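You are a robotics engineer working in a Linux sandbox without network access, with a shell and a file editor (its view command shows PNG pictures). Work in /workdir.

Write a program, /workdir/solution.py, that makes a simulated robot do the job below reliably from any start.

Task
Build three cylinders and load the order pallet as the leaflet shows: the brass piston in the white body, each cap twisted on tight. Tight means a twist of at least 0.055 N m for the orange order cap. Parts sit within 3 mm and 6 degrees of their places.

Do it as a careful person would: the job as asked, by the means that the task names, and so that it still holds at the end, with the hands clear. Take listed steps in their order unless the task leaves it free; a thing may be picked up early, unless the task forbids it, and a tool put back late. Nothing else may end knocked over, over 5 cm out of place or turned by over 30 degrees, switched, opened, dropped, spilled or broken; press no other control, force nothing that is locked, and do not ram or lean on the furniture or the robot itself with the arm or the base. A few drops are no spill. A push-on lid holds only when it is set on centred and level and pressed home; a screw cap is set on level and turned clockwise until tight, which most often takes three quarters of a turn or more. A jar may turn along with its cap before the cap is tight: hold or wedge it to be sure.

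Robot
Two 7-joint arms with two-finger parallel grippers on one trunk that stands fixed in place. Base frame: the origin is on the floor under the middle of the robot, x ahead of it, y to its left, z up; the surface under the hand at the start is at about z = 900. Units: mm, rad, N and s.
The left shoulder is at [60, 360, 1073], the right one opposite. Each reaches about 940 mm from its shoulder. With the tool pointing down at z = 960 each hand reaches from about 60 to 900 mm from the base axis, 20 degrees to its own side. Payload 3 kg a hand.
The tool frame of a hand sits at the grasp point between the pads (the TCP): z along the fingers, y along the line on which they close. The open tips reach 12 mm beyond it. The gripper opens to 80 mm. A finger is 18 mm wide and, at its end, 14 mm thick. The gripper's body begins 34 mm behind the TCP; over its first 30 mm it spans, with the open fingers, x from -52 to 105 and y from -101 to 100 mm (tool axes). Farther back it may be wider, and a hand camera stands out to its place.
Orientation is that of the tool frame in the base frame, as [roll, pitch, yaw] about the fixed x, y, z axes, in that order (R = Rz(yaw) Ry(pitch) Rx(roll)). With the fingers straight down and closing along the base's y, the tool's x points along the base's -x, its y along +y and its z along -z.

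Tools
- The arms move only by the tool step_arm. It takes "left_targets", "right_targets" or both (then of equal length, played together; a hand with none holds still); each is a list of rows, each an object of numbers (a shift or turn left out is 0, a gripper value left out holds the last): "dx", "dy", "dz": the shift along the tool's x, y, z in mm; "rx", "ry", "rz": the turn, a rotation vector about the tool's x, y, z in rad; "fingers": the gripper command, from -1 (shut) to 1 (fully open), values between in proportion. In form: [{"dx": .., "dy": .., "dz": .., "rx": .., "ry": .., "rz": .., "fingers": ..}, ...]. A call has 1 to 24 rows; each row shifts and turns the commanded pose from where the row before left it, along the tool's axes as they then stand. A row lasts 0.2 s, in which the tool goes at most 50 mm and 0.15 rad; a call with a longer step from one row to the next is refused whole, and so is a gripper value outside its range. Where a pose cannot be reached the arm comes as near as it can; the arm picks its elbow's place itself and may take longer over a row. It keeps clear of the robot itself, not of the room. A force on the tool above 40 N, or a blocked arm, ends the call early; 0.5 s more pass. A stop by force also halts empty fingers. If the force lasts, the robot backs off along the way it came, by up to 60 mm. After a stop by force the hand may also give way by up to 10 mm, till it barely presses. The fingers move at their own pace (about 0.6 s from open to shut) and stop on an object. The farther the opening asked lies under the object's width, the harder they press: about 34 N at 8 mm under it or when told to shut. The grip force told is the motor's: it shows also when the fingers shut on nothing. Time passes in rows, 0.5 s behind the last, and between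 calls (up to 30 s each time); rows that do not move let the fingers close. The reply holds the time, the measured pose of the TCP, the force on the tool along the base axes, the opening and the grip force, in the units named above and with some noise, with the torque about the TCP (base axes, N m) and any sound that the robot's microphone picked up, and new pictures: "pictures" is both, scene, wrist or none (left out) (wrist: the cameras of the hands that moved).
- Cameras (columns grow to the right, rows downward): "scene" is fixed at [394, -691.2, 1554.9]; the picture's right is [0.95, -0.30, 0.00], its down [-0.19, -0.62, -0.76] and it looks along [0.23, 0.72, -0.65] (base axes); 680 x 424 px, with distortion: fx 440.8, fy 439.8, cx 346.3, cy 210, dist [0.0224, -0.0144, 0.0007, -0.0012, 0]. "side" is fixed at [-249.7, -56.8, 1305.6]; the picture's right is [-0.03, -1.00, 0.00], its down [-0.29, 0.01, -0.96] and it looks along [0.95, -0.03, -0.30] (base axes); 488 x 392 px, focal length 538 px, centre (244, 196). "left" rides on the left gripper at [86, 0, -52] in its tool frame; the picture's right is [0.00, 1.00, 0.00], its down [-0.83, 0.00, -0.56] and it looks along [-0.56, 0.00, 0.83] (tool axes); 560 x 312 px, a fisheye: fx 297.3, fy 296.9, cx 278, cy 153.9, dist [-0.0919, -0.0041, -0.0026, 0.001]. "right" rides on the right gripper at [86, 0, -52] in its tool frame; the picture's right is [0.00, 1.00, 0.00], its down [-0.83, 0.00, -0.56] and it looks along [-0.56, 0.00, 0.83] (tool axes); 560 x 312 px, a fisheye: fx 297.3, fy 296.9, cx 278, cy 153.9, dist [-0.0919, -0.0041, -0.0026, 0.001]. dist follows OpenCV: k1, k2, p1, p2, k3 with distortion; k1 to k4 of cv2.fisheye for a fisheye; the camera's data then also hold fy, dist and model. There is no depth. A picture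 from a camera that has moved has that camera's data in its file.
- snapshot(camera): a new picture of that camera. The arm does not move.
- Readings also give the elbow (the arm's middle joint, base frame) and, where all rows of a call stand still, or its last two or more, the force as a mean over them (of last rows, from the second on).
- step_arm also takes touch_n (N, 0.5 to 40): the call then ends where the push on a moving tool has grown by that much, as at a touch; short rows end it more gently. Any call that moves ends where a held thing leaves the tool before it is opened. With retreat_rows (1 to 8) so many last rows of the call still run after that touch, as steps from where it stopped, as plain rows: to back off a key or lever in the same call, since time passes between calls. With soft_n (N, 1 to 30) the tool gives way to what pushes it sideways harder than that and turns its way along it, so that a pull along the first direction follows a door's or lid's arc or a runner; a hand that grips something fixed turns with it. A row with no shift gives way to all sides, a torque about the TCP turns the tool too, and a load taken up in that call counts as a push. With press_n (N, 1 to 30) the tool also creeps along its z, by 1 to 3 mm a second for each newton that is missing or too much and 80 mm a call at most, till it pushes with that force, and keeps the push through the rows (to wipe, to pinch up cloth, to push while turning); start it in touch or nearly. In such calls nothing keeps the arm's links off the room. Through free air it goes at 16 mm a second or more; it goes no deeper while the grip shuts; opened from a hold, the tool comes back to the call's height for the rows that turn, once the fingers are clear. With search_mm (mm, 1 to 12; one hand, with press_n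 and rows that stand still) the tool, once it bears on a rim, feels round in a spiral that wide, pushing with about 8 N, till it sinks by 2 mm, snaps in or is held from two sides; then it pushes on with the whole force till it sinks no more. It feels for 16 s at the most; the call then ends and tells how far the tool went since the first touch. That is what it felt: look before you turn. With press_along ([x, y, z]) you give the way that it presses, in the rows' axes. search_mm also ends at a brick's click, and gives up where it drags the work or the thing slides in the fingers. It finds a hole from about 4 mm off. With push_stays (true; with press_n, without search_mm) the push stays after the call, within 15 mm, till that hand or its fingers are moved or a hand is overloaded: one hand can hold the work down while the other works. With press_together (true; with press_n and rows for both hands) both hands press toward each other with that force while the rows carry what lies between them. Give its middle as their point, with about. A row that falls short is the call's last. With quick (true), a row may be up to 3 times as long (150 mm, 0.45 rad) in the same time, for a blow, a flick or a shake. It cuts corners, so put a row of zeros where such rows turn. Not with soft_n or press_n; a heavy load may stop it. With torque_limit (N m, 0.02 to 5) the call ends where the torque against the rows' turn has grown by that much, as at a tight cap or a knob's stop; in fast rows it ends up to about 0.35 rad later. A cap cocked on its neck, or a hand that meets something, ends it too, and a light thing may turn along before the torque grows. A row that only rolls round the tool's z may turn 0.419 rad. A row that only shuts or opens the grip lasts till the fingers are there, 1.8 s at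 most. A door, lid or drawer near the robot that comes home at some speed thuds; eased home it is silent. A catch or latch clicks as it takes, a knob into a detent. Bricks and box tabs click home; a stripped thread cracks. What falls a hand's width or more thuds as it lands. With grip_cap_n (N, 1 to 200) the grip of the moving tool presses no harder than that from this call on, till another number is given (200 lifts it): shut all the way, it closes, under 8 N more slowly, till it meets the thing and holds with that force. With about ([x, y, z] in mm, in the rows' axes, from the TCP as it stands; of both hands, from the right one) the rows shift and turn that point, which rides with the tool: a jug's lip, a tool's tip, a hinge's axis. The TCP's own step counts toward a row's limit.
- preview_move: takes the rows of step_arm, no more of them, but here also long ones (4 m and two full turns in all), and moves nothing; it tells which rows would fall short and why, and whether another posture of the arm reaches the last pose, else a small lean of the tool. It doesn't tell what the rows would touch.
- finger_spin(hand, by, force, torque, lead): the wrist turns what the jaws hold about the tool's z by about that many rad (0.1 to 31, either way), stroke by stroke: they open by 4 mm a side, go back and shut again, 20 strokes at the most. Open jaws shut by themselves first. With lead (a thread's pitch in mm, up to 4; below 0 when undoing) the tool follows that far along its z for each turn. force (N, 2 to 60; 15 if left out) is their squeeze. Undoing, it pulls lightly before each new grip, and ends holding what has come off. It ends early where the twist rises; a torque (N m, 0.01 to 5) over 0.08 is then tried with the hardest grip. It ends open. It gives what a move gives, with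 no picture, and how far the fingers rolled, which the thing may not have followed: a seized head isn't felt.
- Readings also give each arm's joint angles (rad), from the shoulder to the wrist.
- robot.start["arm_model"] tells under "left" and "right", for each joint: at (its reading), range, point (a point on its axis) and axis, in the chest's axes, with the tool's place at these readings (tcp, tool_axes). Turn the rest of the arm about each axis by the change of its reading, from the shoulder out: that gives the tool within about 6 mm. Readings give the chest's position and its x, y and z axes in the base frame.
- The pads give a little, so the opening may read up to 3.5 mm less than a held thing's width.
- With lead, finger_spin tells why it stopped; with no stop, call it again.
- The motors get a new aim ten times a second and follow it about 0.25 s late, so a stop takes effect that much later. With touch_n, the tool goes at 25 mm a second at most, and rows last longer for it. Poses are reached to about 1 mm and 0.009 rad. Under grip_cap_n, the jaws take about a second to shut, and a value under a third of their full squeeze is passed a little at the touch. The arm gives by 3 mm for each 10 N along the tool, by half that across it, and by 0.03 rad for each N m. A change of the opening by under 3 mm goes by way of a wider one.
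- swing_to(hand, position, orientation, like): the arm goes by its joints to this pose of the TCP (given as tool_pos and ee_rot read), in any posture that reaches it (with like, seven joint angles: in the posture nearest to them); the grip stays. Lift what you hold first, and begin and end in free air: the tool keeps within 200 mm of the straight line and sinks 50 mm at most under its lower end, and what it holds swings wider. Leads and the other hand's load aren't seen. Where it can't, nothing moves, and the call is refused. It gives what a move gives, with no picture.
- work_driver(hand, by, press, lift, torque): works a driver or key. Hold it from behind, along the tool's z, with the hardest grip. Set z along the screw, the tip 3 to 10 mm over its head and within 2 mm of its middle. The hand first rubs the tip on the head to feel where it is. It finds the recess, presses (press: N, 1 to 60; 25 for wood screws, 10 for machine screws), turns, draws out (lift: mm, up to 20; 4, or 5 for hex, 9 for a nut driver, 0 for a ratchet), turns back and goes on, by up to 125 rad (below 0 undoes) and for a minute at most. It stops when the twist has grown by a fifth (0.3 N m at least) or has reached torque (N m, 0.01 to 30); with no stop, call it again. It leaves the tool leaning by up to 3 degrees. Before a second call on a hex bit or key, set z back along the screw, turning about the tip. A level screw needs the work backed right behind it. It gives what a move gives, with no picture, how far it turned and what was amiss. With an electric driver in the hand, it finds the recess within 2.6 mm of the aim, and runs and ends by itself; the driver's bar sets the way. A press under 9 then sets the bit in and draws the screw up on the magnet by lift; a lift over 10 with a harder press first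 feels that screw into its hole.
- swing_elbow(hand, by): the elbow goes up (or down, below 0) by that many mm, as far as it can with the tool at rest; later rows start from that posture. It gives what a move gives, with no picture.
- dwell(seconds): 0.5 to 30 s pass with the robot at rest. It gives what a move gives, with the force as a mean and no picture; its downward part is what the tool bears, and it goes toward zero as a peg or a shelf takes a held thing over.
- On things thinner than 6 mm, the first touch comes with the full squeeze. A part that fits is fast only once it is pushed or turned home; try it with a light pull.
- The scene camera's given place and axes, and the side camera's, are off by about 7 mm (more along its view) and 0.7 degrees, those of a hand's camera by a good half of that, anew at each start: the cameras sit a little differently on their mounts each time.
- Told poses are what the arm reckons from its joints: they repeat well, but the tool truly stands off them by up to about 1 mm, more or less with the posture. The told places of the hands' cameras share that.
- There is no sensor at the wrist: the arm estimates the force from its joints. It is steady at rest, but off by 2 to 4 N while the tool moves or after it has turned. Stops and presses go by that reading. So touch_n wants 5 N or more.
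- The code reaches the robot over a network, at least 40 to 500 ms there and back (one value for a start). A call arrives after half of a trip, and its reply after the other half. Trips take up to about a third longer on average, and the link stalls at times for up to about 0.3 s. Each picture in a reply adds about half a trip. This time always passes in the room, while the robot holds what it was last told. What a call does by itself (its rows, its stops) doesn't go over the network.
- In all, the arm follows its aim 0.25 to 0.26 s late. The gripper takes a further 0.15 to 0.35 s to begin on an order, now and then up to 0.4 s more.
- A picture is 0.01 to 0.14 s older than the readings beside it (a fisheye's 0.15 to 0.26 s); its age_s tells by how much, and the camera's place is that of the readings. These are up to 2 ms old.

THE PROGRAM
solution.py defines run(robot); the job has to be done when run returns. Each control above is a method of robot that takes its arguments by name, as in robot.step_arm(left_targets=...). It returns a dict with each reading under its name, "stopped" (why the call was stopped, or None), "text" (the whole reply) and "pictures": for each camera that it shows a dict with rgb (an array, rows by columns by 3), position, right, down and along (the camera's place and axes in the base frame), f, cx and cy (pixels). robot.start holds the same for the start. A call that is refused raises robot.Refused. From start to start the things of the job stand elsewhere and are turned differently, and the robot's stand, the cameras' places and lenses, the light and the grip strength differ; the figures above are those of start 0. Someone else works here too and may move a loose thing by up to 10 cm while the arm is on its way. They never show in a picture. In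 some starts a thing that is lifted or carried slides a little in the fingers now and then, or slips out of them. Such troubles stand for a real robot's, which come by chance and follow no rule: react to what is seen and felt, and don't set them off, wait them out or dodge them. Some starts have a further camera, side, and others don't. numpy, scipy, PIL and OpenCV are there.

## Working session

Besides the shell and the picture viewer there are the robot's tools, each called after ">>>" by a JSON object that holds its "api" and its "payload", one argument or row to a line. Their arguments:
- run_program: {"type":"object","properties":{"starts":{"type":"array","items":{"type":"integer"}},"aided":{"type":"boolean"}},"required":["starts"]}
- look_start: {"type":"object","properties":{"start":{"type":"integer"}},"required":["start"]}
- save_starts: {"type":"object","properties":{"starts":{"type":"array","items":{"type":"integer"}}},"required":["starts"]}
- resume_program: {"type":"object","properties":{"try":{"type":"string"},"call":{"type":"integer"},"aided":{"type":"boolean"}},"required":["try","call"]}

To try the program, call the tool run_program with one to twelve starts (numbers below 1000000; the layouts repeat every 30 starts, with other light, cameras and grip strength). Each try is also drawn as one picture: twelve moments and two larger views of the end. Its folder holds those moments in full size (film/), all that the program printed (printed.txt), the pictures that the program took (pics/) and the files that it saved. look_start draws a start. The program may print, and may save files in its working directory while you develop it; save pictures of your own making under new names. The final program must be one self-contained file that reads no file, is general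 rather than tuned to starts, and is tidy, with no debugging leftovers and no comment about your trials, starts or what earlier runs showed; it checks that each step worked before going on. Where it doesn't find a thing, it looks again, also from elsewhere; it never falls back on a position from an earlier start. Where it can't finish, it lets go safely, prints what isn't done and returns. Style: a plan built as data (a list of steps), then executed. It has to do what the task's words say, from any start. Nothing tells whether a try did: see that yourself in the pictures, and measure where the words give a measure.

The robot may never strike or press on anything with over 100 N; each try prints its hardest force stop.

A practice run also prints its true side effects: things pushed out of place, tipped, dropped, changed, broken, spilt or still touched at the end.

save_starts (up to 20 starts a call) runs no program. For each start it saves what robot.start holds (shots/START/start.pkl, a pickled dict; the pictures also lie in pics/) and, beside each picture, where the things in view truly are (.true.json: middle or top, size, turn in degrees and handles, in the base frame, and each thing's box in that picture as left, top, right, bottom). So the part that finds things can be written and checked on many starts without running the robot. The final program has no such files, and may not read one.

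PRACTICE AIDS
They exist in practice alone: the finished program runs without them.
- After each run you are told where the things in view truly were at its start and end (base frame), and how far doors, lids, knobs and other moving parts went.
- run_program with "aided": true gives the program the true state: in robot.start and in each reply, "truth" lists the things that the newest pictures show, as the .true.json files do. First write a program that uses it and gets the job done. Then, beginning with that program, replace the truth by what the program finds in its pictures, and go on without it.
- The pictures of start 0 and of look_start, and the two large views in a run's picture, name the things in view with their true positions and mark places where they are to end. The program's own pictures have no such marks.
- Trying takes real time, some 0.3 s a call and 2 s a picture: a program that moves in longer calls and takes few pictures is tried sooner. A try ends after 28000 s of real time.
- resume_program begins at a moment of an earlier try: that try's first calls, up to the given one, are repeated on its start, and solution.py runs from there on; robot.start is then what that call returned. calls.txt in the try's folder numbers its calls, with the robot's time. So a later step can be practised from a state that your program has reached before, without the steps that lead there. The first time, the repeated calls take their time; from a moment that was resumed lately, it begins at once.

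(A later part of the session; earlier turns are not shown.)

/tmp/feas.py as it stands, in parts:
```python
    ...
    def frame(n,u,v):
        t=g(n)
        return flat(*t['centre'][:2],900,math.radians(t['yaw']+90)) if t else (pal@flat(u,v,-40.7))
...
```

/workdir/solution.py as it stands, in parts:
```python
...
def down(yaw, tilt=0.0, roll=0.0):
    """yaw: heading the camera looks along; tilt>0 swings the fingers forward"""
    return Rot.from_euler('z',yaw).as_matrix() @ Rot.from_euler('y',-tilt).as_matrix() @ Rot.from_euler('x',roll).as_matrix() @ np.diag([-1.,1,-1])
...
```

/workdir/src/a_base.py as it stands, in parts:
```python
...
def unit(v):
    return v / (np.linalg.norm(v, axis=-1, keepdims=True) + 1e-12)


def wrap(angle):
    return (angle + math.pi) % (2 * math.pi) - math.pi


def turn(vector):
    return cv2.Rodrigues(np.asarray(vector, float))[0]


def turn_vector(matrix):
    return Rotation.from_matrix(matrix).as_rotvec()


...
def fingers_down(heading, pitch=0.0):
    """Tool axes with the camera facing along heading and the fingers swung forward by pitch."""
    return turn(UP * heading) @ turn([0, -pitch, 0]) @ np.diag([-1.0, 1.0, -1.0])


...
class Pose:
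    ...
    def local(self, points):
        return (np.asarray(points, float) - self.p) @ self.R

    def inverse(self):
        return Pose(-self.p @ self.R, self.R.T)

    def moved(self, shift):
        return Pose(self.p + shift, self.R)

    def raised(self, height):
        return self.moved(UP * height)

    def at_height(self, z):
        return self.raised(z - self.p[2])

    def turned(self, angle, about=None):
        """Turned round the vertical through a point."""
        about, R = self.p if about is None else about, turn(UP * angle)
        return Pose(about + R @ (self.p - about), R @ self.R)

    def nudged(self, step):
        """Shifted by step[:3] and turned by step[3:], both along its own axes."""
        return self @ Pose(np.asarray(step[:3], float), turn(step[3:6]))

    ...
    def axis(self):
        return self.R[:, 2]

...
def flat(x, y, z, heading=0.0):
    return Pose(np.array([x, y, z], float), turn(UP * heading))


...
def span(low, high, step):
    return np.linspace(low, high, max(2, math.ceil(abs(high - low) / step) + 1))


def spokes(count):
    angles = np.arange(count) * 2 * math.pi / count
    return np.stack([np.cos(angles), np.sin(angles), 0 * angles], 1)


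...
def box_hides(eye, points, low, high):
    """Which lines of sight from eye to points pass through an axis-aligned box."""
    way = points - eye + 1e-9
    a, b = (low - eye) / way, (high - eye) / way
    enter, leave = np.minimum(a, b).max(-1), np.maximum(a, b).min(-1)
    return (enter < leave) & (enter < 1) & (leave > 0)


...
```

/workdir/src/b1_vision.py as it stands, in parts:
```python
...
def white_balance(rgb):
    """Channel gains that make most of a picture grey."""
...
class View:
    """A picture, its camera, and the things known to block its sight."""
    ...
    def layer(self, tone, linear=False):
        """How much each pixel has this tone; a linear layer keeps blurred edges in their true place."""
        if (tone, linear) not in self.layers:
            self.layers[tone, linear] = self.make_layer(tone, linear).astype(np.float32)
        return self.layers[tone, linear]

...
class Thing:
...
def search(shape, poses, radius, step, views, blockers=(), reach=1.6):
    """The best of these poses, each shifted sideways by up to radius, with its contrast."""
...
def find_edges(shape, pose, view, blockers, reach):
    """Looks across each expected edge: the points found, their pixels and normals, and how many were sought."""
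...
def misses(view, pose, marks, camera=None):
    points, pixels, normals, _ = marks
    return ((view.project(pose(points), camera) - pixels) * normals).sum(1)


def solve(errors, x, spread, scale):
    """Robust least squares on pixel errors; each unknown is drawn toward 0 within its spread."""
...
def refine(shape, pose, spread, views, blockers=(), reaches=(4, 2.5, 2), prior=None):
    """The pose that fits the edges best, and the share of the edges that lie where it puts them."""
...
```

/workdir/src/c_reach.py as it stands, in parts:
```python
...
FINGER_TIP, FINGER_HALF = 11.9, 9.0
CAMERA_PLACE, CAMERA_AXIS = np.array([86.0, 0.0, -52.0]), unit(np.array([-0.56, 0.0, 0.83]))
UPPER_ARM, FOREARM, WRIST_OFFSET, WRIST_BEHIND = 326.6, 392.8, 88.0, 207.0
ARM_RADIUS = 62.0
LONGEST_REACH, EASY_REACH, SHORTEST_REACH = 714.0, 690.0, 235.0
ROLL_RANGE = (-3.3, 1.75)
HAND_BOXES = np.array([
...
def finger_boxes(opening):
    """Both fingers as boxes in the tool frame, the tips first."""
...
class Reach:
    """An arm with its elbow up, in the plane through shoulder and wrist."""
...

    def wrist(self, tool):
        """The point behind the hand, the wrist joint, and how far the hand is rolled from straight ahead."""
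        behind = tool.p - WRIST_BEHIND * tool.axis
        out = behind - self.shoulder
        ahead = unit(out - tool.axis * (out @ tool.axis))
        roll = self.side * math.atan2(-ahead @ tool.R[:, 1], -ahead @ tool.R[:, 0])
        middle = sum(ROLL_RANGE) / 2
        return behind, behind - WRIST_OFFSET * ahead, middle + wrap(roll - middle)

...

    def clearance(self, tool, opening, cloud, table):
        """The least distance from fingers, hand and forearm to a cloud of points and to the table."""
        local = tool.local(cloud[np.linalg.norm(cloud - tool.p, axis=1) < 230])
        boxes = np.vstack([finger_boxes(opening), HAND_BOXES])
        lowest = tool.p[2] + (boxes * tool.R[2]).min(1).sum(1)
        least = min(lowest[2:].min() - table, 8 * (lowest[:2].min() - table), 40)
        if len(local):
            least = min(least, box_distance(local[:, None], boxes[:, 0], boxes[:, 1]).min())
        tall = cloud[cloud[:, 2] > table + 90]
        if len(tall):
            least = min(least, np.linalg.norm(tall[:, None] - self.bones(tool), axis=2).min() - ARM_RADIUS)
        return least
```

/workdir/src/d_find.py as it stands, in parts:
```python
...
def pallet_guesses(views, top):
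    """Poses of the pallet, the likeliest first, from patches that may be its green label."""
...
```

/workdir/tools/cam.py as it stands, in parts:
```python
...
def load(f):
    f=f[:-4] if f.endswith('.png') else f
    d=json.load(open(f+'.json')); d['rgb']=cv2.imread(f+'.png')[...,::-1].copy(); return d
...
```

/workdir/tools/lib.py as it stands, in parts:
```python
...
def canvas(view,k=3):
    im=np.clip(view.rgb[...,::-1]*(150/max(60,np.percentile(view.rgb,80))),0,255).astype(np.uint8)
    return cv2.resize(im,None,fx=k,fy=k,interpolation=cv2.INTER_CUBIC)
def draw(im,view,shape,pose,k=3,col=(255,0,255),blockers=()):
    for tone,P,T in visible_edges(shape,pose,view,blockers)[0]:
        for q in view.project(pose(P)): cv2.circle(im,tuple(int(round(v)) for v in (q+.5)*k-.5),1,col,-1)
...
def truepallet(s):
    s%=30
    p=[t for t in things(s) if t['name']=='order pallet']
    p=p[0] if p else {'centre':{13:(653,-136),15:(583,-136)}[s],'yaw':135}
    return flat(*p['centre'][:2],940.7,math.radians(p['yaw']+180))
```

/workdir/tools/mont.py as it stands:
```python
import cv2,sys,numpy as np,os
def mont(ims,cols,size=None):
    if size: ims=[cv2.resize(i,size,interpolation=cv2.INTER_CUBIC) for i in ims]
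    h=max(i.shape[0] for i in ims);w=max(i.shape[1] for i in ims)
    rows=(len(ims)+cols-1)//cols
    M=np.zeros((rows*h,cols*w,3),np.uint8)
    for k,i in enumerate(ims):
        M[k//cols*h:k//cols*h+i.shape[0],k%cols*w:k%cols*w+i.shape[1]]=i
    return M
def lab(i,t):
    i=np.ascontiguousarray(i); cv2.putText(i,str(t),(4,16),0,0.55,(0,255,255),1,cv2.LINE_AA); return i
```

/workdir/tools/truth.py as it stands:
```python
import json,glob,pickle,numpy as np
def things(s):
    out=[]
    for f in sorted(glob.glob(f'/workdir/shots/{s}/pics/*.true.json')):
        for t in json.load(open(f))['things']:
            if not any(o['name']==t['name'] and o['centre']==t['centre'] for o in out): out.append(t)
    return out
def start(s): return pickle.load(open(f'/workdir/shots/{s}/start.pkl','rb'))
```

```bash
cd /workdir; df -h . | tail -1; python3 - <<'E'
s=open('src/c_reach.py').read()
a=s.index('    def wrist(self'); b=s.index('    def clearance(')
s=s[:a]+'''    def posture(self, tool):
        """Elbow, wrist, the point behind the hand, the wrist's bend and the hand's roll."""
        behind = tool.p - WRIST_BEHIND * tool.axis
        forearm = unit(behind - self.shoulder)
        for _ in range(3):
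            ahead = unit(forearm - tool.axis * (forearm @ tool.axis))
            wrist = behind - WRIST_OFFSET * ahead
            length = np.linalg.norm(wrist - self.shoulder)
            along = (wrist - self.shoulder) / length
            above = unit(UP - along * along[2])
            foot = min(UPPER_ARM, (UPPER_ARM ** 2 - FOREARM ** 2 + length ** 2) / (2 * length))
            rise = math.sqrt(max(0, UPPER_ARM ** 2 - foot ** 2))
            dip = math.atan2(rise, length - foot) + FOREARM_BEND
            forearm = along * math.cos(dip) - above * math.sin(dip)
        roll = self.side * math.atan2(-ahead @ tool.R[:, 1], -ahead @ tool.R[:, 0])
        middle = sum(ROLL_RANGE) / 2
        bend = math.copysign(math.acos(np.clip(forearm @ tool.axis, -1, 1)), ahead @ along)
        return self.shoulder + along * foot + above * rise, wrist, behind, bend, middle + wrap(roll - middle)

    def strain(self, tool):
        """0 for an easy pose, about 1 near the limits of the joints, inf beyond them."""
        _, wrist, _, bend, roll = self.posture(tool)
        length = np.linalg.norm(wrist - self.shoulder)
        spare = min(roll - ROLL_RANGE[0], ROLL_RANGE[1] - roll, bend - LEAST_BEND)
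        if not SHORTEST_REACH < length < LONGEST_REACH or spare < 0:
            return math.inf
        return max(0, length - EASY_REACH) / (LONGEST_REACH - EASY_REACH) + max(0, 1 - spare / 0.35)

    def bones(self, tool):
        """Points along the middle of wrist and forearm."""
        elbow, wrist, behind, _, _ = self.posture(tool)
        return np.vstack([np.linspace(behind, wrist, 3), np.linspace(wrist, elbow, 9)[1:]])

    def heading(self, tool):
        """The tool's heading, counted the way round that the wrist can roll."""
        out = tool.p - self.shoulder
        guess = math.atan2(out[1], out[0]) + self.side * self.posture(tool)[4]
        return guess + wrap(tool.heading - guess)

    def between(self, a, b, step=42.0, angle=0.14):
        """Poses from a (left out) to b, no farther apart than step and angle."""
        first, last = self.heading(a), self.heading(b)
        start, end = turn(-UP * first) @ a.R, turn(-UP * last) @ b.R
        tilt = turn_vector(start.T @ end)
        count = math.ceil(max(np.linalg.norm(b.p - a.p) / step,
                              (abs(last - first) + np.linalg.norm(tilt)) / angle, 1e-6))
        return [Pose(a.p + t * (b.p - a.p), turn(UP * (first + t * (last - first))) @ start @ turn(t * tilt))
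                for t in np.arange(1, count + 1) / count]

'''+s[b:]
s=s.replace("ARM_RADIUS = 62.0","FOREARM_BEND, ARM_RADIUS = 0.212, 62.0").replace("ROLL_RANGE = (-3.3, 1.75)","ROLL_RANGE, LEAST_BEND = (-3.42, 1.85), 0.3")
open('src/c_reach.py','w').write(s)
E
cat > src/e_arm.py <<'E'

# ---------------------------------------------------------------- driving an arm

class Setback(Exception):
    """Something did not go as planned; the step may be tried again."""


class Fingers:
    """The fingers as something that blocks the hand camera's sight."""

    def __init__(self, tool, opening):
        self.tool, self.boxes = tool, finger_boxes(opening) + [[-0.7], [0.7]]

    def hides(self, eye, points):
        eye, points = self.tool.local(eye), self.tool.local(points)
        return np.any([box_hides(eye, points, low, high) for low, high in self.boxes], axis=0)


class Arm:
    """One arm.  Its poses are in the common frame, which differs from the told one by a small shift."""

    def __init__(self, robot, name):
        self.robot, self.name, self.reply = robot, name, robot.start
        chest = Pose(np.array(robot.start['chest position'], float), np.array(robot.start['chest axes'], float).T)
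        self.reach = Reach(chest(robot.start['arm_model'][name]['point'][0]))
        self.shift, self.mount, self.balance = np.zeros(3), np.zeros(6), None
        self.aim, self.doubt = self.tool, 1.0
        self.home = Pose(self.reach.shoulder + [340, 40 * self.reach.side, 150], fingers_down(0))

    def read(self, key):
        return np.array(self.reply[f'{self.name}_{key}'], float)

    @property
    def tool(self):
        return Pose(self.read('tool_pos') - self.shift, Rotation.from_euler('xyz', self.read('ee_rot')).as_matrix())

    @property
    def opening(self):
        return float(self.read('gripper_width'))

    def shift_frame(self, shift):
        self.shift, self.aim = self.shift + shift, self.aim.moved(-shift)

    def view(self, picture):
        view = View(picture, self.balance)
        view.told = view.told.moved(-self.shift)
        view.camera, view.tool = view.told.nudged(self.mount), self.tool
        view.blockers.append(Fingers(self.tool, self.opening))
        return view

    def rows(self, rows, **options):
        self.reply = self.robot.step_arm(**{f'{self.name}_targets': rows}, **options)
        return self.reply['stopped']

    def follow(self, poses, opening=None, look=False, **options):
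        """Goes through these poses, one a row; tells why it stopped short, if it did."""
        rows, start = [], self.aim
        for before, pose in zip([start, *poses], poses):
            step = before.inverse() @ pose
            rows.append(dict(zip(('dx', 'dy', 'dz', 'rx', 'ry', 'rz'), map(float, (*step.p, *turn_vector(step.R))))))
        rows += [{} for _ in range(1 if look or not rows else 0)]
        if opening is not None:
            rows[0]['fingers'] = float(np.clip(opening / 40 - 1, -1, 1))
        for first in range(0, len(rows), 24):
            pictures = 'wrist' if look and first + 24 >= len(rows) else 'none'
            stopped = self.rows(rows[first:first + 24], pictures=pictures, **options)
            if not stopped and 'out of reach' in self.reply['text']:
                stopped = 'out of reach'
            if stopped:
                break
        if stopped or 'press_n' in options:
            self.aim, self.doubt = self.tool, 2.0
        elif poses:
            self.reckon(poses[-1], np.linalg.norm(poses[-1].p - start.p))
        return stopped

    def reckon(self, aim, way):
        """Keeps track of the commanded pose, which is never told: the readings scatter round it."""
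        self.aim = aim
        if way > 3 and np.linalg.norm(self.read('contact_force')) < 7:
            error = aim.inverse() @ self.tool
            self.doubt += (way / 250) ** 2 + (50 if np.linalg.norm(error.p) > 2 else 0)
            gain = self.doubt / (self.doubt + 1)
            self.doubt = self.doubt * (1 - gain) + 0.02
            self.aim = aim.nudged(gain * np.concatenate([error.p, turn_vector(error.R)]))

    def go(self, goal, step=42.0, **options):
        return self.follow(self.reach.between(self.aim, goal, step), **options)

    def grip(self, opening):
        self.follow([], opening=opening)
        return self.opening

    def look(self):
        """The picture of the last call, or a new one."""
        pictures = self.reply.get('pictures') or {}
        if self.name not in pictures or self.reply.get('looked'):
            pictures = self.robot.snapshot(camera=self.name)['pictures']
        self.reply = {**self.reply, 'looked': True}
        return self.view(pictures[self.name])

    def feel_down(self, goal, step=4.0):
        """Goes down to goal unless it meets something first; tells how far above goal it ended."""
        for _ in range(3):
            before = self.tool.p[2]
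            if not self.go(goal, step, touch_n=6):
                return 0.0
            if before - self.tool.p[2] < 0.7 and self.tool.p[2] - goal.p[2] < 30:
                break
            self.aim = Pose(np.array([*goal.p[:2], self.tool.p[2]]), goal.R)
        return self.tool.p[2] - goal.p[2]
E
cat > src/f_cell.py <<'E'

# ---------------------------------------------------------------- the work place

TABLE = 900.0
CARRY_HEIGHT = 105.0
HEADINGS = np.radians(np.arange(0, 360, 15))


class Cell:
    """The two arms and all that is known of the things on the table."""

    def __init__(self, robot):
        self.robot = robot
        self.arms = [Arm(robot, 'left'), Arm(robot, 'right')]
        self.workers, self.active = [], None
        self.pallet = self.easel = self.site = None
        self.trays, self.fixtures, self.loose, self.loaded = [], [], [], []
        self.table = TABLE

    def things(self, *without):
        everything = [self.pallet, self.easel, *self.fixtures, *self.loose, *self.loaded]
        return [thing for thing in everything if thing is not None and thing not in without]

    def cloud(self, *without):
        return np.vstack([np.zeros((0, 3))] + [thing.cloud for thing in self.things(*without)])

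    # moving about

    def hub(self, arm, pose, height):
        """A place near pose where the hand can turn freely: nearer the shoulder, and in front of the leaflet."""
        out = (pose.p - arm.reach.shoulder) * [1, 1, 0]
        point = arm.reach.shoulder + unit(out) * np.clip(np.linalg.norm(out), 400, 620)
        if self.site is not None:
            point = self.site(np.minimum(self.site.local(point), [10, math.inf, math.inf]))
        return Pose(np.array([*point[:2], height]), pose.R)

    def route(self, arm, goal):
        """Poses that lead to goal: up, across at a safe height, and down."""
        start, cloud, reach, best = arm.aim, self.cloud(), arm.reach, (-math.inf, None)
        if gap(start.p, goal.p) < 5 and np.linalg.norm(turn_vector(start.R.T @ goal.R)) < 0.05:
            return reach.between(start, goal)
        low = self.table + CARRY_HEIGHT
        a, b = (pose.at_height(max(pose.p[2], low)) for pose in (start, goal))
        ways = [[]]
        for height in (max(a.p[2], b.p[2]), low + 90):
            near, far = self.hub(arm, a, height), self.hub(arm, b, height)
            ways += [[far], [near], [near, far], [near, Pose(near.p, far.R)], [Pose(far.p, near.R), far]]
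        for way in ways:
            stations = [a, *way, b]
            across = [pose for p, q in zip(stations, stations[1:]) for pose in reach.between(p, q)]
            rolls = [reach.posture(pose)[4] for pose in (a, *across)]
            room = min([reach.clearance(pose, 60, cloud, self.table) for pose in across[:-1]], default=40)
            merit = min(room, 15) - 20 * sum(reach.strain(pose) == math.inf for pose in across[:-1])
            merit -= 100 * (np.abs(np.diff(rolls)).max(initial=0) > 1)
            if merit > best[0]:
                up = reach.between(start, a) if a.p[2] > start.p[2] + 0.5 else []
                best = merit, up + across + (reach.between(b, goal) if b.p[2] > goal.p[2] + 0.5 else [])
            if merit >= 15:
                break
        return best[1]

    def travel(self, arm, goal, opening=None, look=False):
        if self.active is not arm:
            for other in self.arms:
                if other is not arm:
                    self.park(other)
            self.active = arm
        for _ in range(2):
            stopped = arm.follow(self.route(arm, goal), opening=opening, look=look)
            if not stopped and np.linalg.norm(arm.tool.p - goal.p) < 3:
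                return
            if stopped and stopped != 'out of reach':
                raise Setback(stopped)
            if stopped:
                self.swing(arm, self.hub(arm, goal, self.table + CARRY_HEIGHT + 90))
        raise Setback('the arm did not get there')

    def swing(self, arm, goal):
        """Gets an arm that is stuck at a joint's limit into another posture."""
        arm.go(arm.tool.at_height(max(arm.tool.p[2], goal.p[2])))
        try:
            arm.reply = self.robot.swing_to(hand=arm.name, position=(goal.p + arm.shift).tolist(),
                                            orientation=Rotation.from_matrix(goal.R).as_euler('xyz').tolist())
        except self.robot.Refused as refusal:
            raise Setback(str(refusal))
        arm.aim, arm.doubt = arm.tool, 2.0

    def park(self, arm):
        if np.linalg.norm(arm.aim.p - arm.home.p) > 20:
            arm.follow(self.route(arm, arm.home))

    def viewpoints(self, arm, point, distance, headings, pitches):
        """The tool poses, with their strain, from which the camera sees point in its middle."""
        cloud, found = self.cloud(), []
        for heading in headings:
            for pitch in pitches:
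                R = fingers_down(heading, pitch)
                tool = Pose(point - R @ (CAMERA_PLACE + distance * CAMERA_AXIS), R)
                strain = max(arm.reach.strain(pose) for pose in (tool, tool.raised(15)))
                if strain < 1 and arm.reach.clearance(tool, 80, cloud, self.table) > 18:
                    found.append((strain, tool))
        return found

    def look_at(self, point, distance, heading):
        """A view of point from about this heading, by the arm that finds that easiest, or None."""
        options = []
        for arm in self.workers or self.arms:
            for strain, tool in self.viewpoints(arm, point, distance, heading + HEADINGS[::2], (-0.15, 0, 0.2)):
                cost = strain + abs(wrap(tool.heading - heading)) + abs(tool.R[2, 0] - 0.15)
                options.append((cost + 0.5 * (arm is not self.active), arm, tool))
        if not options:
            return None
        _, arm, tool = min(options, key=lambda option: option[0])
        self.travel(arm, tool, opening=80, look=True)
        return arm.look()

    # the pallet and the cameras

    def spot_pallet(self, view, expected):
        """The pallet's pose as this view shows it, sought near the expected one and then anywhere."""
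        blockers = self.loaded
        score, pose = search(PALLET, [expected.turned(a) for a in (-0.05, 0, 0.05)], 14, 2, [view], blockers, 3)
        if score < 0.4:
            score, pose = (pallet_guesses([view], expected.p[2]) or [(0, None)])[0]
        if score < 0.4:
            return None
        pose, share = refine(PALLET, pose, [5, 5, 5, 0.02, 0.02, 0.05], [view], blockers, (5, 3, 2))
        return pose if share > 0.5 else None

    def set_pallet(self, pose):
        self.pallet = Thing(PALLET, flat(*pose.p, pose.heading), 'pallet')

    def find_pallet(self):
        pictures, top = self.robot.start['pictures'], self.table + PALLET_HEIGHT
        hands = [arm.view(pictures[arm.name]) for arm in self.arms if arm.name in pictures]
        fixed = [View(picture) for name, picture in pictures.items() if name in ('scene', 'side')]
        guesses = pallet_guesses(hands, top)[:2] + pallet_guesses(fixed, top)[:2]
        guesses = [pose for score, pose in sorted(guesses, key=lambda guess: -guess[0]) if score > 0.45]
        sweep = [flat(550, y, top) for y in (0, 300, -300)]
        for guess in guesses + sweep:
            view = self.look_at(guess.p, 340 if guess in guesses else 460, guess.heading)
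            pose = view and self.spot_pallet(view, guess)
            if pose:
                self.set_pallet(pose.at_height(top))
                self.site = self.pallet.pose.at_height(self.table)
                self.easel = Thing(EASEL, self.site @ flat(225, 35, 0), 'leaflet')
                return
        raise Setback('the pallet was not found')

    def calibration_poses(self, arm):
        """Reachable views of the pallet that differ as much as they can, in the order of their headings."""
        pallet, options = self.pallet.pose, []
        for distance, pitches in ((175, (0, 0.3)), (185, (-0.3,)), (270, (0,))):
            headings = pallet.heading + np.radians(np.arange(-120, 121, 30))
            options += [(distance, tool) for _, tool in self.viewpoints(arm, pallet.p, distance, headings, pitches)]
        marks = [np.array([*tool.R[:, 1], 2 * tool.R[2, 0], distance / 130]) for distance, tool in options]
        chosen = list(range(min(1, len(options))))
        while chosen and len(chosen) < min(8, len(options)):
            chosen.append(int(np.argmax([min(np.linalg.norm(m - marks[i]) for i in chosen) for m in marks])))
        return sorted((options[i][1] for i in chosen), key=arm.reach.heading)

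    def touch_pallet(self, arm):
        """The height of the pallet's plate, felt with the shut fingers."""
        pallet = self.pallet.pose
        poses = [Pose(pallet([8, 0, FINGER_TIP]), fingers_down(pallet.heading + heading)) for heading in HEADINGS]
        tool = min(poses, key=lambda pose: arm.reach.strain(pose.raised(60)) + abs(wrap(pose.heading - pallet.heading)))
        if arm.reach.strain(tool.raised(60)) == math.inf:
            return None
        self.travel(arm, tool.raised(14), opening=0)
        short = arm.feel_down(tool.raised(-9), 2)
        height = arm.tool.p[2] - FINGER_TIP
        arm.go(tool.raised(40))
        return height if 1 < short < 17 else None

    def calibrate(self, arm):
        """Finds how this arm's camera sits on its mount; returns the pallet's pose as this arm tells it."""
        seen = []
        for tool in self.calibration_poses(arm):
            self.travel(arm, tool, opening=80, look=True)
            view = arm.look()
            pose = self.spot_pallet(view, self.pallet.pose)
            if pose is None:
                continue
            if gap(pose.p, self.pallet.pose.p) > 18 or abs(wrap(pose.heading - self.pallet.pose.heading)) > 0.1:
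                self.set_pallet(pose.at_height(self.pallet.pose.p[2]))
                raise Setback('the pallet has moved')
            seen.append((view, find_edges(PALLET, pose, view, self.loaded, 2)))
        if len(seen) < 4:
            return None
        felt = self.touch_pallet(arm)
        start = self.pallet.pose.at_height(felt or self.pallet.pose.p[2])

        def errors(x):
            return np.concatenate([misses(view, start.nudged(x[:6]), marks, view.told.nudged(x[6:]))
                                   for view, marks in seen])

        x, spread = np.zeros(12), np.array([5, 5, 0 if felt else 1, 0, 0, 0.03, 3, 3, 3, 0.01, 0.01, 0.01])
        for scale in (20, 3, 0.7):
            x = solve(errors, x, spread, scale)
        if np.median(np.abs(errors(x))) > 0.8:
            raise Setback('the views of the pallet disagree')
        arm.mount = x[6:]
        return start.nudged(x[:6])

    def set_up(self):
        """Calibrates each arm that reaches the pallet, and brings both into one frame."""
        nearest = sorted(self.arms, key=lambda arm: gap(arm.reach.shoulder, self.pallet.pose.p))
        for arm in nearest:
            if arm in self.workers or self.workers and gap(arm.reach.shoulder, self.pallet.pose.p) > 800:
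                continue
            pose = self.calibrate(arm)
            if pose is None:
                continue
            if self.workers:
                arm.shift_frame(pose.p - self.pallet.pose.p)
            else:
                self.set_pallet(pose)
                self.table = pose.p[2] - PALLET_HEIGHT
                self.site = self.pallet.pose.at_height(self.table)
            self.workers.append(arm)
        if not self.workers:
            raise Setback('no camera could be calibrated')

    def scan(self, places, heading=0.0):
        views = [self.look_at(self.site([x, y, 0]), 290, self.site.heading + heading) for x, y in places]
        return [view for view in views if view is not None]
E
cat > src/z_dev.py <<'E'

# ---- development only
import pickle, time, sys
np.set_printoptions(precision=2, suppress=True, linewidth=170)
class Logged:
    def __init__(s, robot):
        s.r = robot; s.start = robot.start; s.Refused = robot.Refused; s.log = []; s.last = robot.start
    def __getattr__(s, name):
        def call(**k):
            r = getattr(s.r, name)(**k)
            if 'clock' in r and 'left_tool_pos' in r: s.last = r
            e = {a: b for a, b in r.items() if a != 'pictures'}
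            e['pictures'] = {c: {a: b for a, b in p.items() if a != 'rgb'} for c, p in (r.get('pictures') or {}).items()}
            s.log.append((name, k, e))
            if r.get('stopped'): print('   #%d stopped: %s' % (len(s.log), r['stopped'][:110]))
            return r
        return call
VIEWS = []
_view = Arm.view
def _logged_view(self, picture):
    v = _view(self, picture)
    f = sys._getframe(2); names = []
    while f and len(names) < 3: names.append(f.f_code.co_name); f = f.f_back
    v.index = len(VIEWS)
    VIEWS.append(dict(png=cv2.imencode('.png', picture['rgb'])[1], pic={a: b for a, b in picture.items() if a != 'rgb'}, arm=self.name, mount=self.mount.copy(), shift=self.shift.copy(),
                      tool=(self.tool.p, self.tool.R), opening=self.opening, tag=names, call=len(self.robot.log), balance=self.balance, truth=self.robot.last.get('truth')))
    return v
Arm.view = _logged_view
def dump(robot, **extra):
    pickle.dump(dict(log=robot.log, views=VIEWS, **extra), open('log.pkl', 'wb'))
    print('\n' * 3000)
E
cat > exp/d1.py <<'E'
def run(robot):
    robot=Logged(robot); cell=Cell(robot)
    try:
        cell.find_pallet(); print('pallet',cell.pallet.pose.p,math.degrees(cell.pallet.pose.heading))
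        cell.set_up()
        for a in cell.workers: print(a.name,a.mount[:3],np.degrees(a.mount[3:]),a.shift)
        print('pallet',cell.pallet.pose.p,math.degrees(cell.pallet.pose.heading),'t',robot.last['clock'],len(robot.log))
        cell.scan([(0,260),(130,260),(100,20),(-30,20),(-10,-210),(160,-230)])
        print('t',robot.last['clock'],len(robot.log))
    finally:
        dump(robot,site=(cell.site.p,cell.site.R))
E
cat > tools/build.sh <<'E'
#!/bin/bash
# build.sh [experiment]  -> solution.py
cd /workdir; if [ -z "$1" ]; then cat src/[a-y]*.py > solution.py; else cat src/[a-z]*.py exp/$1.py > solution.py; fi; python3 -c "import solution" && wc -l solution.py
E
chmod +x tools/build.sh; tools/build.sh d1
```

```text
/dev/vda        252G  1.6G   80G   2% /
1019 solution.py
```

>>> {"api": "run_program", "payload": {
  "starts": [0,3],
  "aided": true
}}

```text
start 0: the program ran to its end; ended at 95 s after 36 calls; force stops 0; side effects: none; picture: runs/014_start0/film.png
truly, at the start (base frame, mm): green order body middle [764.0, 73.0, 916.0], turned 47.0 degrees; red order piston middle [512.0, -4.0, 910.0], turned -92.0 degrees; black order spring middle [433.0, -243.0, 911.0], turned -142.0 degrees; white order body middle [865.0, 160.0, 911.0], turned 42.0 degrees; brass order piston middle [557.0, -362.0, 910.0], turned 174.0 degrees; black order spring middle [472.0, -273.0, 911.0], turned 51.0 degrees; blue order body middle [810.0, 203.0, 912.0], turned -99.0 degrees; red order piston middle [523.0, -280.0, 910.0], turned 92.0 degrees; black order spring middle [549.0, -175.0, 911.0], turned -14.0 degrees; data carrier middle [738.0, 132.0, 913.0], turned -135.0 degrees; orange order cap middle [647.0, -137.0, 904.0],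 turned -141.0 degrees; orange order cap middle [447.0, -150.0, 908.0], turned 45.0 degrees; orange order cap middle [400.0, -197.0, 908.0], turned 45.0 degrees; order parts tray middle [479.0, -183.0, 904.0], turned -135.0 degrees; order pallet middle [618.0, -30.0, 920.0], turned 135.0 degrees; order leaflet middle [794.0, -192.0, 1033.0], turned -135.0 degrees
truly, at the end (base frame, mm): green order body middle [764.0, 73.0, 916.0], turned 47.0 degrees; red order piston middle [512.0, -4.0, 910.0], turned -92.0 degrees; black order spring middle [433.0, -243.0, 911.0], turned -142.0 degrees; white order body middle [865.0, 160.0, 911.0], turned 42.0 degrees; brass order piston middle [557.0, -362.0, 910.0], turned 174.0 degrees; black order spring middle [472.0, -273.0, 911.0], turned 51.0 degrees; blue order body middle [810.0, 203.0, 912.0], turned -99.0 degrees; red order piston middle [523.0, -280.0, 910.0], turned 92.0 degrees; black order spring middle [549.0, -175.0, 911.0], turned -14.0 degrees; data carrier middle [738.0, 132.0, 913.0], turned -135.0 degrees; orange order cap middle [647.0, -137.0, 904.0], turned -141.0 degrees; orange order cap middle [447.0, -150.0, 908.0], turned 45.0 degrees; orange order cap middle [400.0, -197.0, 908.0], turned 45.0 degrees; order parts tray middle [479.0, -183.0, 904.0], turned -135.0 degrees; order pallet middle [618.0, -30.0, 920.0], turned 135.0 degrees; order leaflet middle [794.0, -192.0, 1033.0], turned -135.0 degrees

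start 3: the program ran to its end; ended at 50 s after 20 calls; force stops 0; side effects: none; picture: runs/014_start3/film.png
truly, at the start (base frame, mm): green order body middle [378.0, 501.0, 916.0], turned -90.0 degrees; red order piston middle [530.0, 86.0, 910.0], turned 173.0 degrees; black order spring middle [518.0, 233.0, 907.0], turned 158.0 degrees; white order body middle [478.0, 659.0, 911.0], turned 168.0 degrees; brass order piston middle [317.0, 391.0, 910.0], turned 69.0 degrees; black order spring middle [437.0, 215.0, 911.0], turned 97.0 degrees; blue order body middle [458.0, 501.0, 916.0], turned -10.0 degrees; red order piston middle [315.0, 131.0, 910.0], turned -81.0 degrees; black order spring middle [314.0, 84.0, 907.0], turned 132.0 degrees; data carrier middle [399.0, 683.0, 909.0], turned -24.0 degrees; orange order cap middle [464.0, 102.0, 908.0], turned 125.0 degrees; orange order cap middle [369.0, 212.0, 908.0], turned 14.0 degrees; orange order cap middle [372.0, 94.0, 908.0], turned 90.0 degrees; order parts tray middle [418.0, 160.0, 904.0], turned -90.0 degrees; order body tray middle [418.0, 534.0, 904.0], turned -90.0 degrees; order pallet middle [408.0, 366.0, 920.0], turned -180.0 degrees
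truly, at the end (base frame, mm): green order body middle [378.0, 501.0, 916.0], turned -90.0 degrees; red order piston middle [530.0, 86.0, 910.0], turned 173.0 degrees; black order spring middle [518.0, 233.0, 907.0], turned 158.0 degrees; white order body middle [478.0, 659.0, 911.0], turned 168.0 degrees; brass order piston middle [317.0, 391.0, 910.0], turned 69.0 degrees; black order spring middle [437.0, 215.0, 911.0], turned 97.0 degrees; blue order body middle [458.0, 501.0, 916.0], turned -10.0 degrees; red order piston middle [315.0, 131.0, 910.0], turned -81.0 degrees; black order spring middle [314.0, 84.0, 907.0], turned 132.0 degrees; data carrier middle [399.0, 683.0, 909.0], turned -24.0 degrees; orange order cap middle [464.0, 102.0, 908.0], turned 125.0 degrees; orange order cap middle [369.0, 212.0, 908.0], turned 14.0 degrees; orange order cap middle [372.0, 94.0, 908.0], turned 90.0 degrees; order parts tray middle [418.0, 160.0, 904.0], turned -90.0 degrees; order pallet middle [408.0, 366.0, 920.0], turned -180.0 degrees; order leaflet middle [646.0, 424.0, 1033.0], turned -89.0 degrees
```

```bash
cd /workdir; for r in $(ls -d runs/* | tail -2); do echo $r; grep -v '^$' $r/printed.txt | cut -c1-200; done
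```

```text
runs/014_start0
pallet [620.65 -28.38 940.7 ] -44.97034810894187
   #15 stopped: stopped in row 9 (right hand): the force on the tool changed by as much as was asked; the commanded pose now l
   #16 stopped: stopped in row 3 (right hand): the force on the tool changed by as much as was asked; the commanded pose now l
   #28 stopped: stopped in row 11 (left hand): the force on the tool changed by as much as was asked; the commanded pose now l
   #29 stopped: stopped in row 3 (left hand): the force on the tool changed by as much as was asked; the commanded pose now li
right [3.92 2.26 5.25] [-0.15  0.2   0.32] [0. 0. 0.]
left [-2.79 -0.6  -2.75] [ 0.15 -0.06 -0.  ] [-2.46  0.87  0.  ]
pallet [618.97 -29.39 941.7 ] -45.196928609280306 t 82.4 30
t 94.7 36
runs/014_start3
pallet [409.31 360.32 940.7 ] -0.432625613950068
   #12 stopped: stopped in row 9 (left hand): the force on the tool changed by as much as was asked; the commanded pose now li
   #13 stopped: stopped in row 3 (left hand): the force on the tool changed by as much as was asked; the commanded pose now li
left [ 2.6   2.65 -3.53] [ 0.09  0.78 -0.28] [0. 0. 0.]
pallet [408.88 367.96 941.4 ] 0.12684143696249767 t 36.5 14
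t 49.4 20
```

```bash
cd /workdir; ls -la --time-style=full-iso runs/014_start*/printed.txt runs/014_start*/pics/00[0-3]*.png | cut -c30-; cat >> tools/lib.py <<'E'
def loadrun(pat):
    r=sorted(glob.glob(f'/workdir/runs/{pat}*'))[-1]; D=pickle.load(open(r+'/log.pkl','rb')); D['dir']=r; return D
def mkview(e):
    p=dict(e['pic']); p['rgb']=cv2.imdecode(e['png'],1); v=View(p,e.get('balance'))
    v.told=v.told.moved(-e['shift']); v.camera=v.told.nudged(e['mount']); v.tool=Pose(*e['tool']); v.blockers.append(Fingers(v.tool,e['opening'])); v.e=e
    return v
def calls(D,a,b,h=None):
    for i,(n,k,r) in enumerate(D['log'][a-1:b],a):
        hh=h or ('left' if 'left_targets' in k else 'right')
        if hh+'_tool_pos' not in r: print(i,n); continue
        print(i,n[:5],hh[0],len(k.get(hh+'_targets',[])),{x:y for x,y in k.items() if 'targets' not in x and y!='none'},'t%.1f'%r['clock'],r[hh+'_tool_pos'],r[hh+'_contact_force'],r[hh+'_ft_torque'][2],r[hh+'_gripper_width'],r[hh+'_grip_force'],(r['stopped'] or '')[:18])
E
python3 - <<'E'
exec(open('/workdir/tools/lib.py').read())
D=loadrun('014_start0'); calls(D,13,17); calls(D,26,36)
V=[mkview(e) for e in D['views']]
for v in V: print(v.e['arm'][0],white_balance(cv2.imdecode(v.e['png'],1)),end=' ')
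ims=[lab(canvas(v,1)[::-1,::-1].copy(),i) for i,v in enumerate(V) if 'scan' in v.e['tag']]
D=loadrun('014_start3');V=[mkview(e) for e in D['views']]
ims+=[lab(canvas(v,1)[::-1,::-1].copy(),i) for i,v in enumerate(V) if 'scan' in v.e['tag']]
cv2.imwrite('/tmp/a.png',mont(ims,3))
E
```

```text
29 1970-01-01 00:00:00.000000000 +0000 runs/014_start0/pics/000_left.png
45 1970-01-01 00:00:00.000000000 +0000 runs/014_start0/pics/000_right.png
47 1970-01-01 00:00:00.000000000 +0000 runs/014_start0/pics/000_scene.png
29 1970-01-01 00:00:00.000000000 +0000 runs/014_start0/pics/000_side.png
90 1970-01-01 00:00:00.000000000 +0000 runs/014_start0/pics/002_left.png
47 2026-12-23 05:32:24.426949621 +0000 runs/014_start0/printed.txt
06 1970-01-01 00:00:00.000000000 +0000 runs/014_start3/pics/000_left.png
36 1970-01-01 00:00:00.000000000 +0000 runs/014_start3/pics/000_right.png
43 1970-01-01 00:00:00.000000000 +0000 runs/014_start3/pics/000_scene.png
14 1970-01-01 00:00:00.000000000 +0000 runs/014_start3/pics/000_side.png
47 1970-01-01 00:00:00.000000000 +0000 runs/014_start3/pics/002_left.png
30 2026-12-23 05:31:33.831120442 +0000 runs/014_start3/printed.txt
13 step_ r 24 {} t38.5 [627.5, -32.0, 1009.5] [-0.2, 0.8, 2.7] 0.11 0.0 26.3 
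14 step_ r 7 {} t40.6 [627.1, -33.9, 965.1] [0.2, 0.8, 1.0] -0.03 0.0 26.5 
15 step_ r 12 {'touch_n': 6} t43.1 [627.2, -33.8, 953.6] [1.4, -0.7, 0.6] 0.03 0.0 25.6 stopped in row 9 (
16 step_ r 5 {'touch_n': 6} t44.3 [627.1, -33.8, 953.6] [-0.7, 0.0, 0.5] 0.0 0.0 26.9 stopped in row 3 (
17 step_ r 1 {} t45.0 [625.4, -33.9, 992.8] [-1.3, 0.4, 0.5] -0.12 0.0 26.5 
26 step_ l 10 {'pictures': 'wrist'} t72.5 [622.3, -16.0, 1043.9] [-0.5, -1.1, -1.9] 0.14 80.1 0.0 
27 step_ l 19 {} t77.0 [624.8, -35.5, 968.0] [1.2, 1.6, 1.1] -0.13 0.0 26.6 
28 step_ l 12 {'touch_n': 6} t79.7 [624.6, -35.0, 953.6] [0.0, 0.0, -0.4] 0.0 0.0 26.4 stopped in row 11 
29 step_ l 5 {'touch_n': 6} t80.9 [624.6, -35.0, 953.6] [0.4, 1.5, 1.0] 0.0 0.0 26.6 stopped in row 3 (
30 step_ l 1 {} t82.4 [624.5, -35.5, 993.4] [0.5, -0.9, 0.5] -0.02 0.0 26.6 
31 step_ l 9 {'pictures': 'wrist'} t85.0 [747.6, 209.0, 1088.6] [0.7, 0.3, 0.1] 0.03 80.1 0.1 
32 step_ l 4 {'pictures': 'wrist'} t86.7 [813.6, 141.6, 1070.2] [-0.2, 0.4, -0.9] -0.07 80.1 0.1 
33 step_ l 7 {'pictures': 'wrist'} t89.1 [648.1, -32.1, 1089.4] [-0.2, 0.3, 0.1] -0.01 80.1 0.1 
34 step_ l 4 {'pictures': 'wrist'} t90.7 [575.7, 40.8, 1098.5] [-0.1, -0.5, -1.0] 0.06 80.1 0.0 
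35 step_ l 7 {'pictures': 'wrist'} t93.0 [427.5, -135.9, 1098.3] [0.3, -1.5, 0.1] 0.04 80.1 0.0 
36 step_ l 4 {'pictures': 'wrist'} t94.7 [487.5, -224.4, 1070.5] [-0.2, 1.5, -0.4] 0.06 80.1 0.0 
l [1.09 1.   0.92] r [1.1  1.   0.92] l [1.06 1.   0.94] l [1.07 1.   0.94] r [1.09 1.   0.92] r [1.1  1.   0.92] r [1.1  1.   0.91] r [1.11 1.   0.9 ] r [1.1  1.   0.91] r [1.12 1.   0.9 ] r [1.1  1.   0.92] r [1.1  1.   0.92] l [1.07 1.   0.94] l [1.05 1.   0.95] l [1.06 1.   0.94] l [1.06 1.   0.94] l [1.07 1.   0.94] l [1.07 1.   0.94] l [1.08 1.01 0.93] l [1.06 1.   0.94] l [1.08 1.   0.92] l [1.08 1.   0.92] l [1.05 1.   0.95] l [1.07 1.   0.93] l [1.06 1.   0.95] l [1.04 1.   0.96] 
```

View /tmp/a.png

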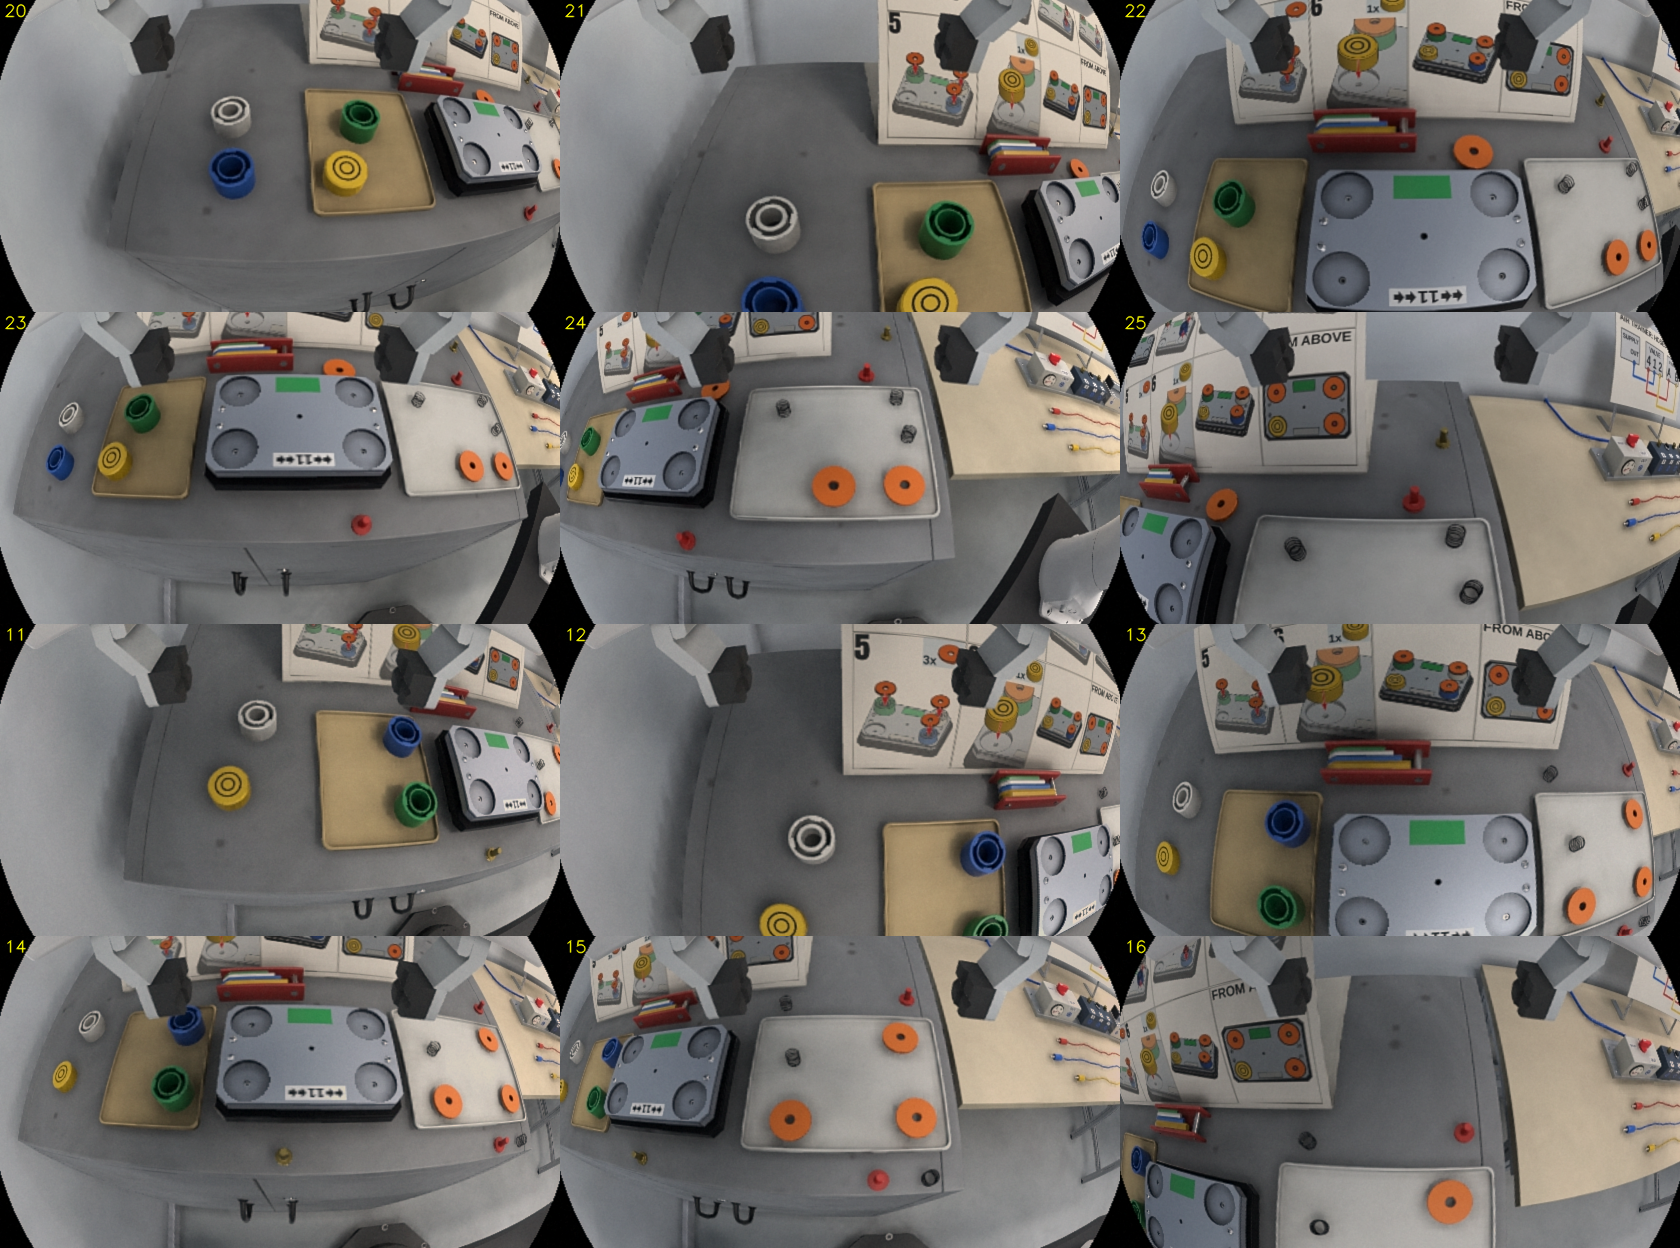

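```bash
cd /workdir; python3 - <<'E'
exec(open('/workdir/tools/lib.py').read())
log=pickle.load(open('runs/006_start0/log.pkl','rb'))
for n,k,r in log:
    if r.get('stopped'): h='left' if 'left_targets' in k else 'right'; print(h,r[h+'_tool_pos'],r[h+'_contact_force'],r[h+'_gripper_width'])
E
cat >> src/d_find.py <<'E'


def locate(shape, expected, radius, angle, views, blockers):
    """A large thing that stands somewhere near expected, or None."""
    poses = [expected.turned(a) for a in span(-angle, angle, 0.035)]
    _, pose = search(shape, poses, radius, 5, views, blockers, reach=4)
    score, pose = search(shape, [pose.turned(a) for a in span(-0.02, 0.02, 0.01)], 5, 1, views, blockers, reach=2)
    return Thing(shape, pose, score=score) if score > 0.2 else None


def salience(view, tone):
    """Where in the picture a part of this tone may be."""
    if tone in COLOURS:
        return view.layer(tone)
    size = 15 if tone == 'dark' else 11
    return cv2.morphologyEx(view.layer(tone), cv2.MORPH_TOPHAT, np.ones((size, size), np.uint8))


def resting(shape, point, axis):
    """The pose of a part that has its middle over point, its axis along axis, and rests at point's height."""
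    R = swing(UP, axis)
    lowest = min(z * axis[2] - r * math.hypot(*axis[:2]) for r, *ends in shape.stack for z in ends)
    return Pose(np.array([*(point - axis * shape.height / 2)[:2], point[2] - lowest]), R)


def fallen_axes(shape):
    """The directions that the axis of a part may have once it has fallen over."""
    (wide, _, shoulder), (narrow, _, top) = shape.stack[0], shape.stack[-1]
    droop = math.atan2(wide - narrow, top - shoulder) if wide > narrow else 0
    lying = list(spokes(12) * math.cos(droop) - UP * math.sin(droop))
    return lying if wide > narrow else [-UP] if wide < narrow else lying[:6]
E
cat > /tmp/t2.py <<'E'
exec(open('/workdir/tools/lib.py').read())
ims=[]
for run in sys.argv[1:]:
    D=loadrun(run); site=Pose(*D['site']); V=[mkview(e) for e in D['views'] if 'scan' in e['tag']]
    pal=Thing(PALLET,site.raised(PALLET_HEIGHT)); s=int(D['dir'].split('start')[1])
    TP=truepallet(s); T={t['name']:TP.local(t['centre'])[:2] for e in D['views'] for t in (lambda x:x['things'] if isinstance(x,dict) else x)(e['truth'] or [])}
    out=[]
    for name,shape,x,y,r,a in(('order leaflet',EASEL,235,35,50,.1),('hex key set',KEY_SET,117,54,40,.1),('order parts tray',PARTS_TRAY,10,-206,35,.14),('order body tray',BODY_TRAY,10,168,35,.14)):
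        t0=time.time(); t=locate(shape,site@flat(x,y,0),r,a,V,[pal]); 
        print(run,name,t and (round(t.score,2),site.local(t.pose.p),round(math.degrees(t.pose.heading-site.heading),1)),T.get(name),'%.1fs'%(time.time()-t0)); out.append(t)
    for v in (V[1],V[2],V[4],V[5]):
        im=canvas(v,1.5)
        for t in out:
            if t: draw(im,v,t.shape,t.pose,1.5,blockers=[pal])
        ims.append(im[::-1,::-1])
cv2.imwrite('/tmp/a.png',mont(ims[:6],2))
E
python3 /tmp/t2.py 014_start0 014_start3
```

```text
right [632.6, -15.7, 953.9] [-0.9, 2.2, 0.5] 0.0
right [552.2, -47.5, 947.3] [0.9, -1.3, -0.3] 0.0
right [483.9, -135.6, 916.6] [0.6, -0.6, 1.3] 0.0
014_start0 order leaflet (np.float64(0.76), array([242.86,  11.69,   0.  ]), 1.3) [239.    9.9] 0.4s
014_start0 hex key set (np.float64(0.95), array([119.12,  54.71,   0.  ]), 0.0) [116.67  54.45] 0.3s
014_start0 order parts tray (np.float64(0.71), array([  11.41, -206.  ,    0.  ]), 0.0) [   9.9  -206.48] 0.2s
014_start0 order body tray (np.float64(0.82), array([  9.29, 168.7 ,   0.  ]), 0.6) [  9.9  168.29] 0.2s
014_start3 order leaflet (np.float64(0.77), array([241.05,  56.99,   0.  ]), 0.8) [238.  58.] 0.3s
014_start3 hex key set (np.float64(0.91), array([119.,  54.,   0.]), 0.6) [117.  54.] 0.2s
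014_start3 order parts tray (np.float64(0.72), array([  10., -208.,    0.]), 0.9) [  10. -206.] 0.2s
014_start3 order body tray (np.float64(0.83), array([ 11., 168.,   0.]), 0.0) [ 10. 168.] 0.2s
```

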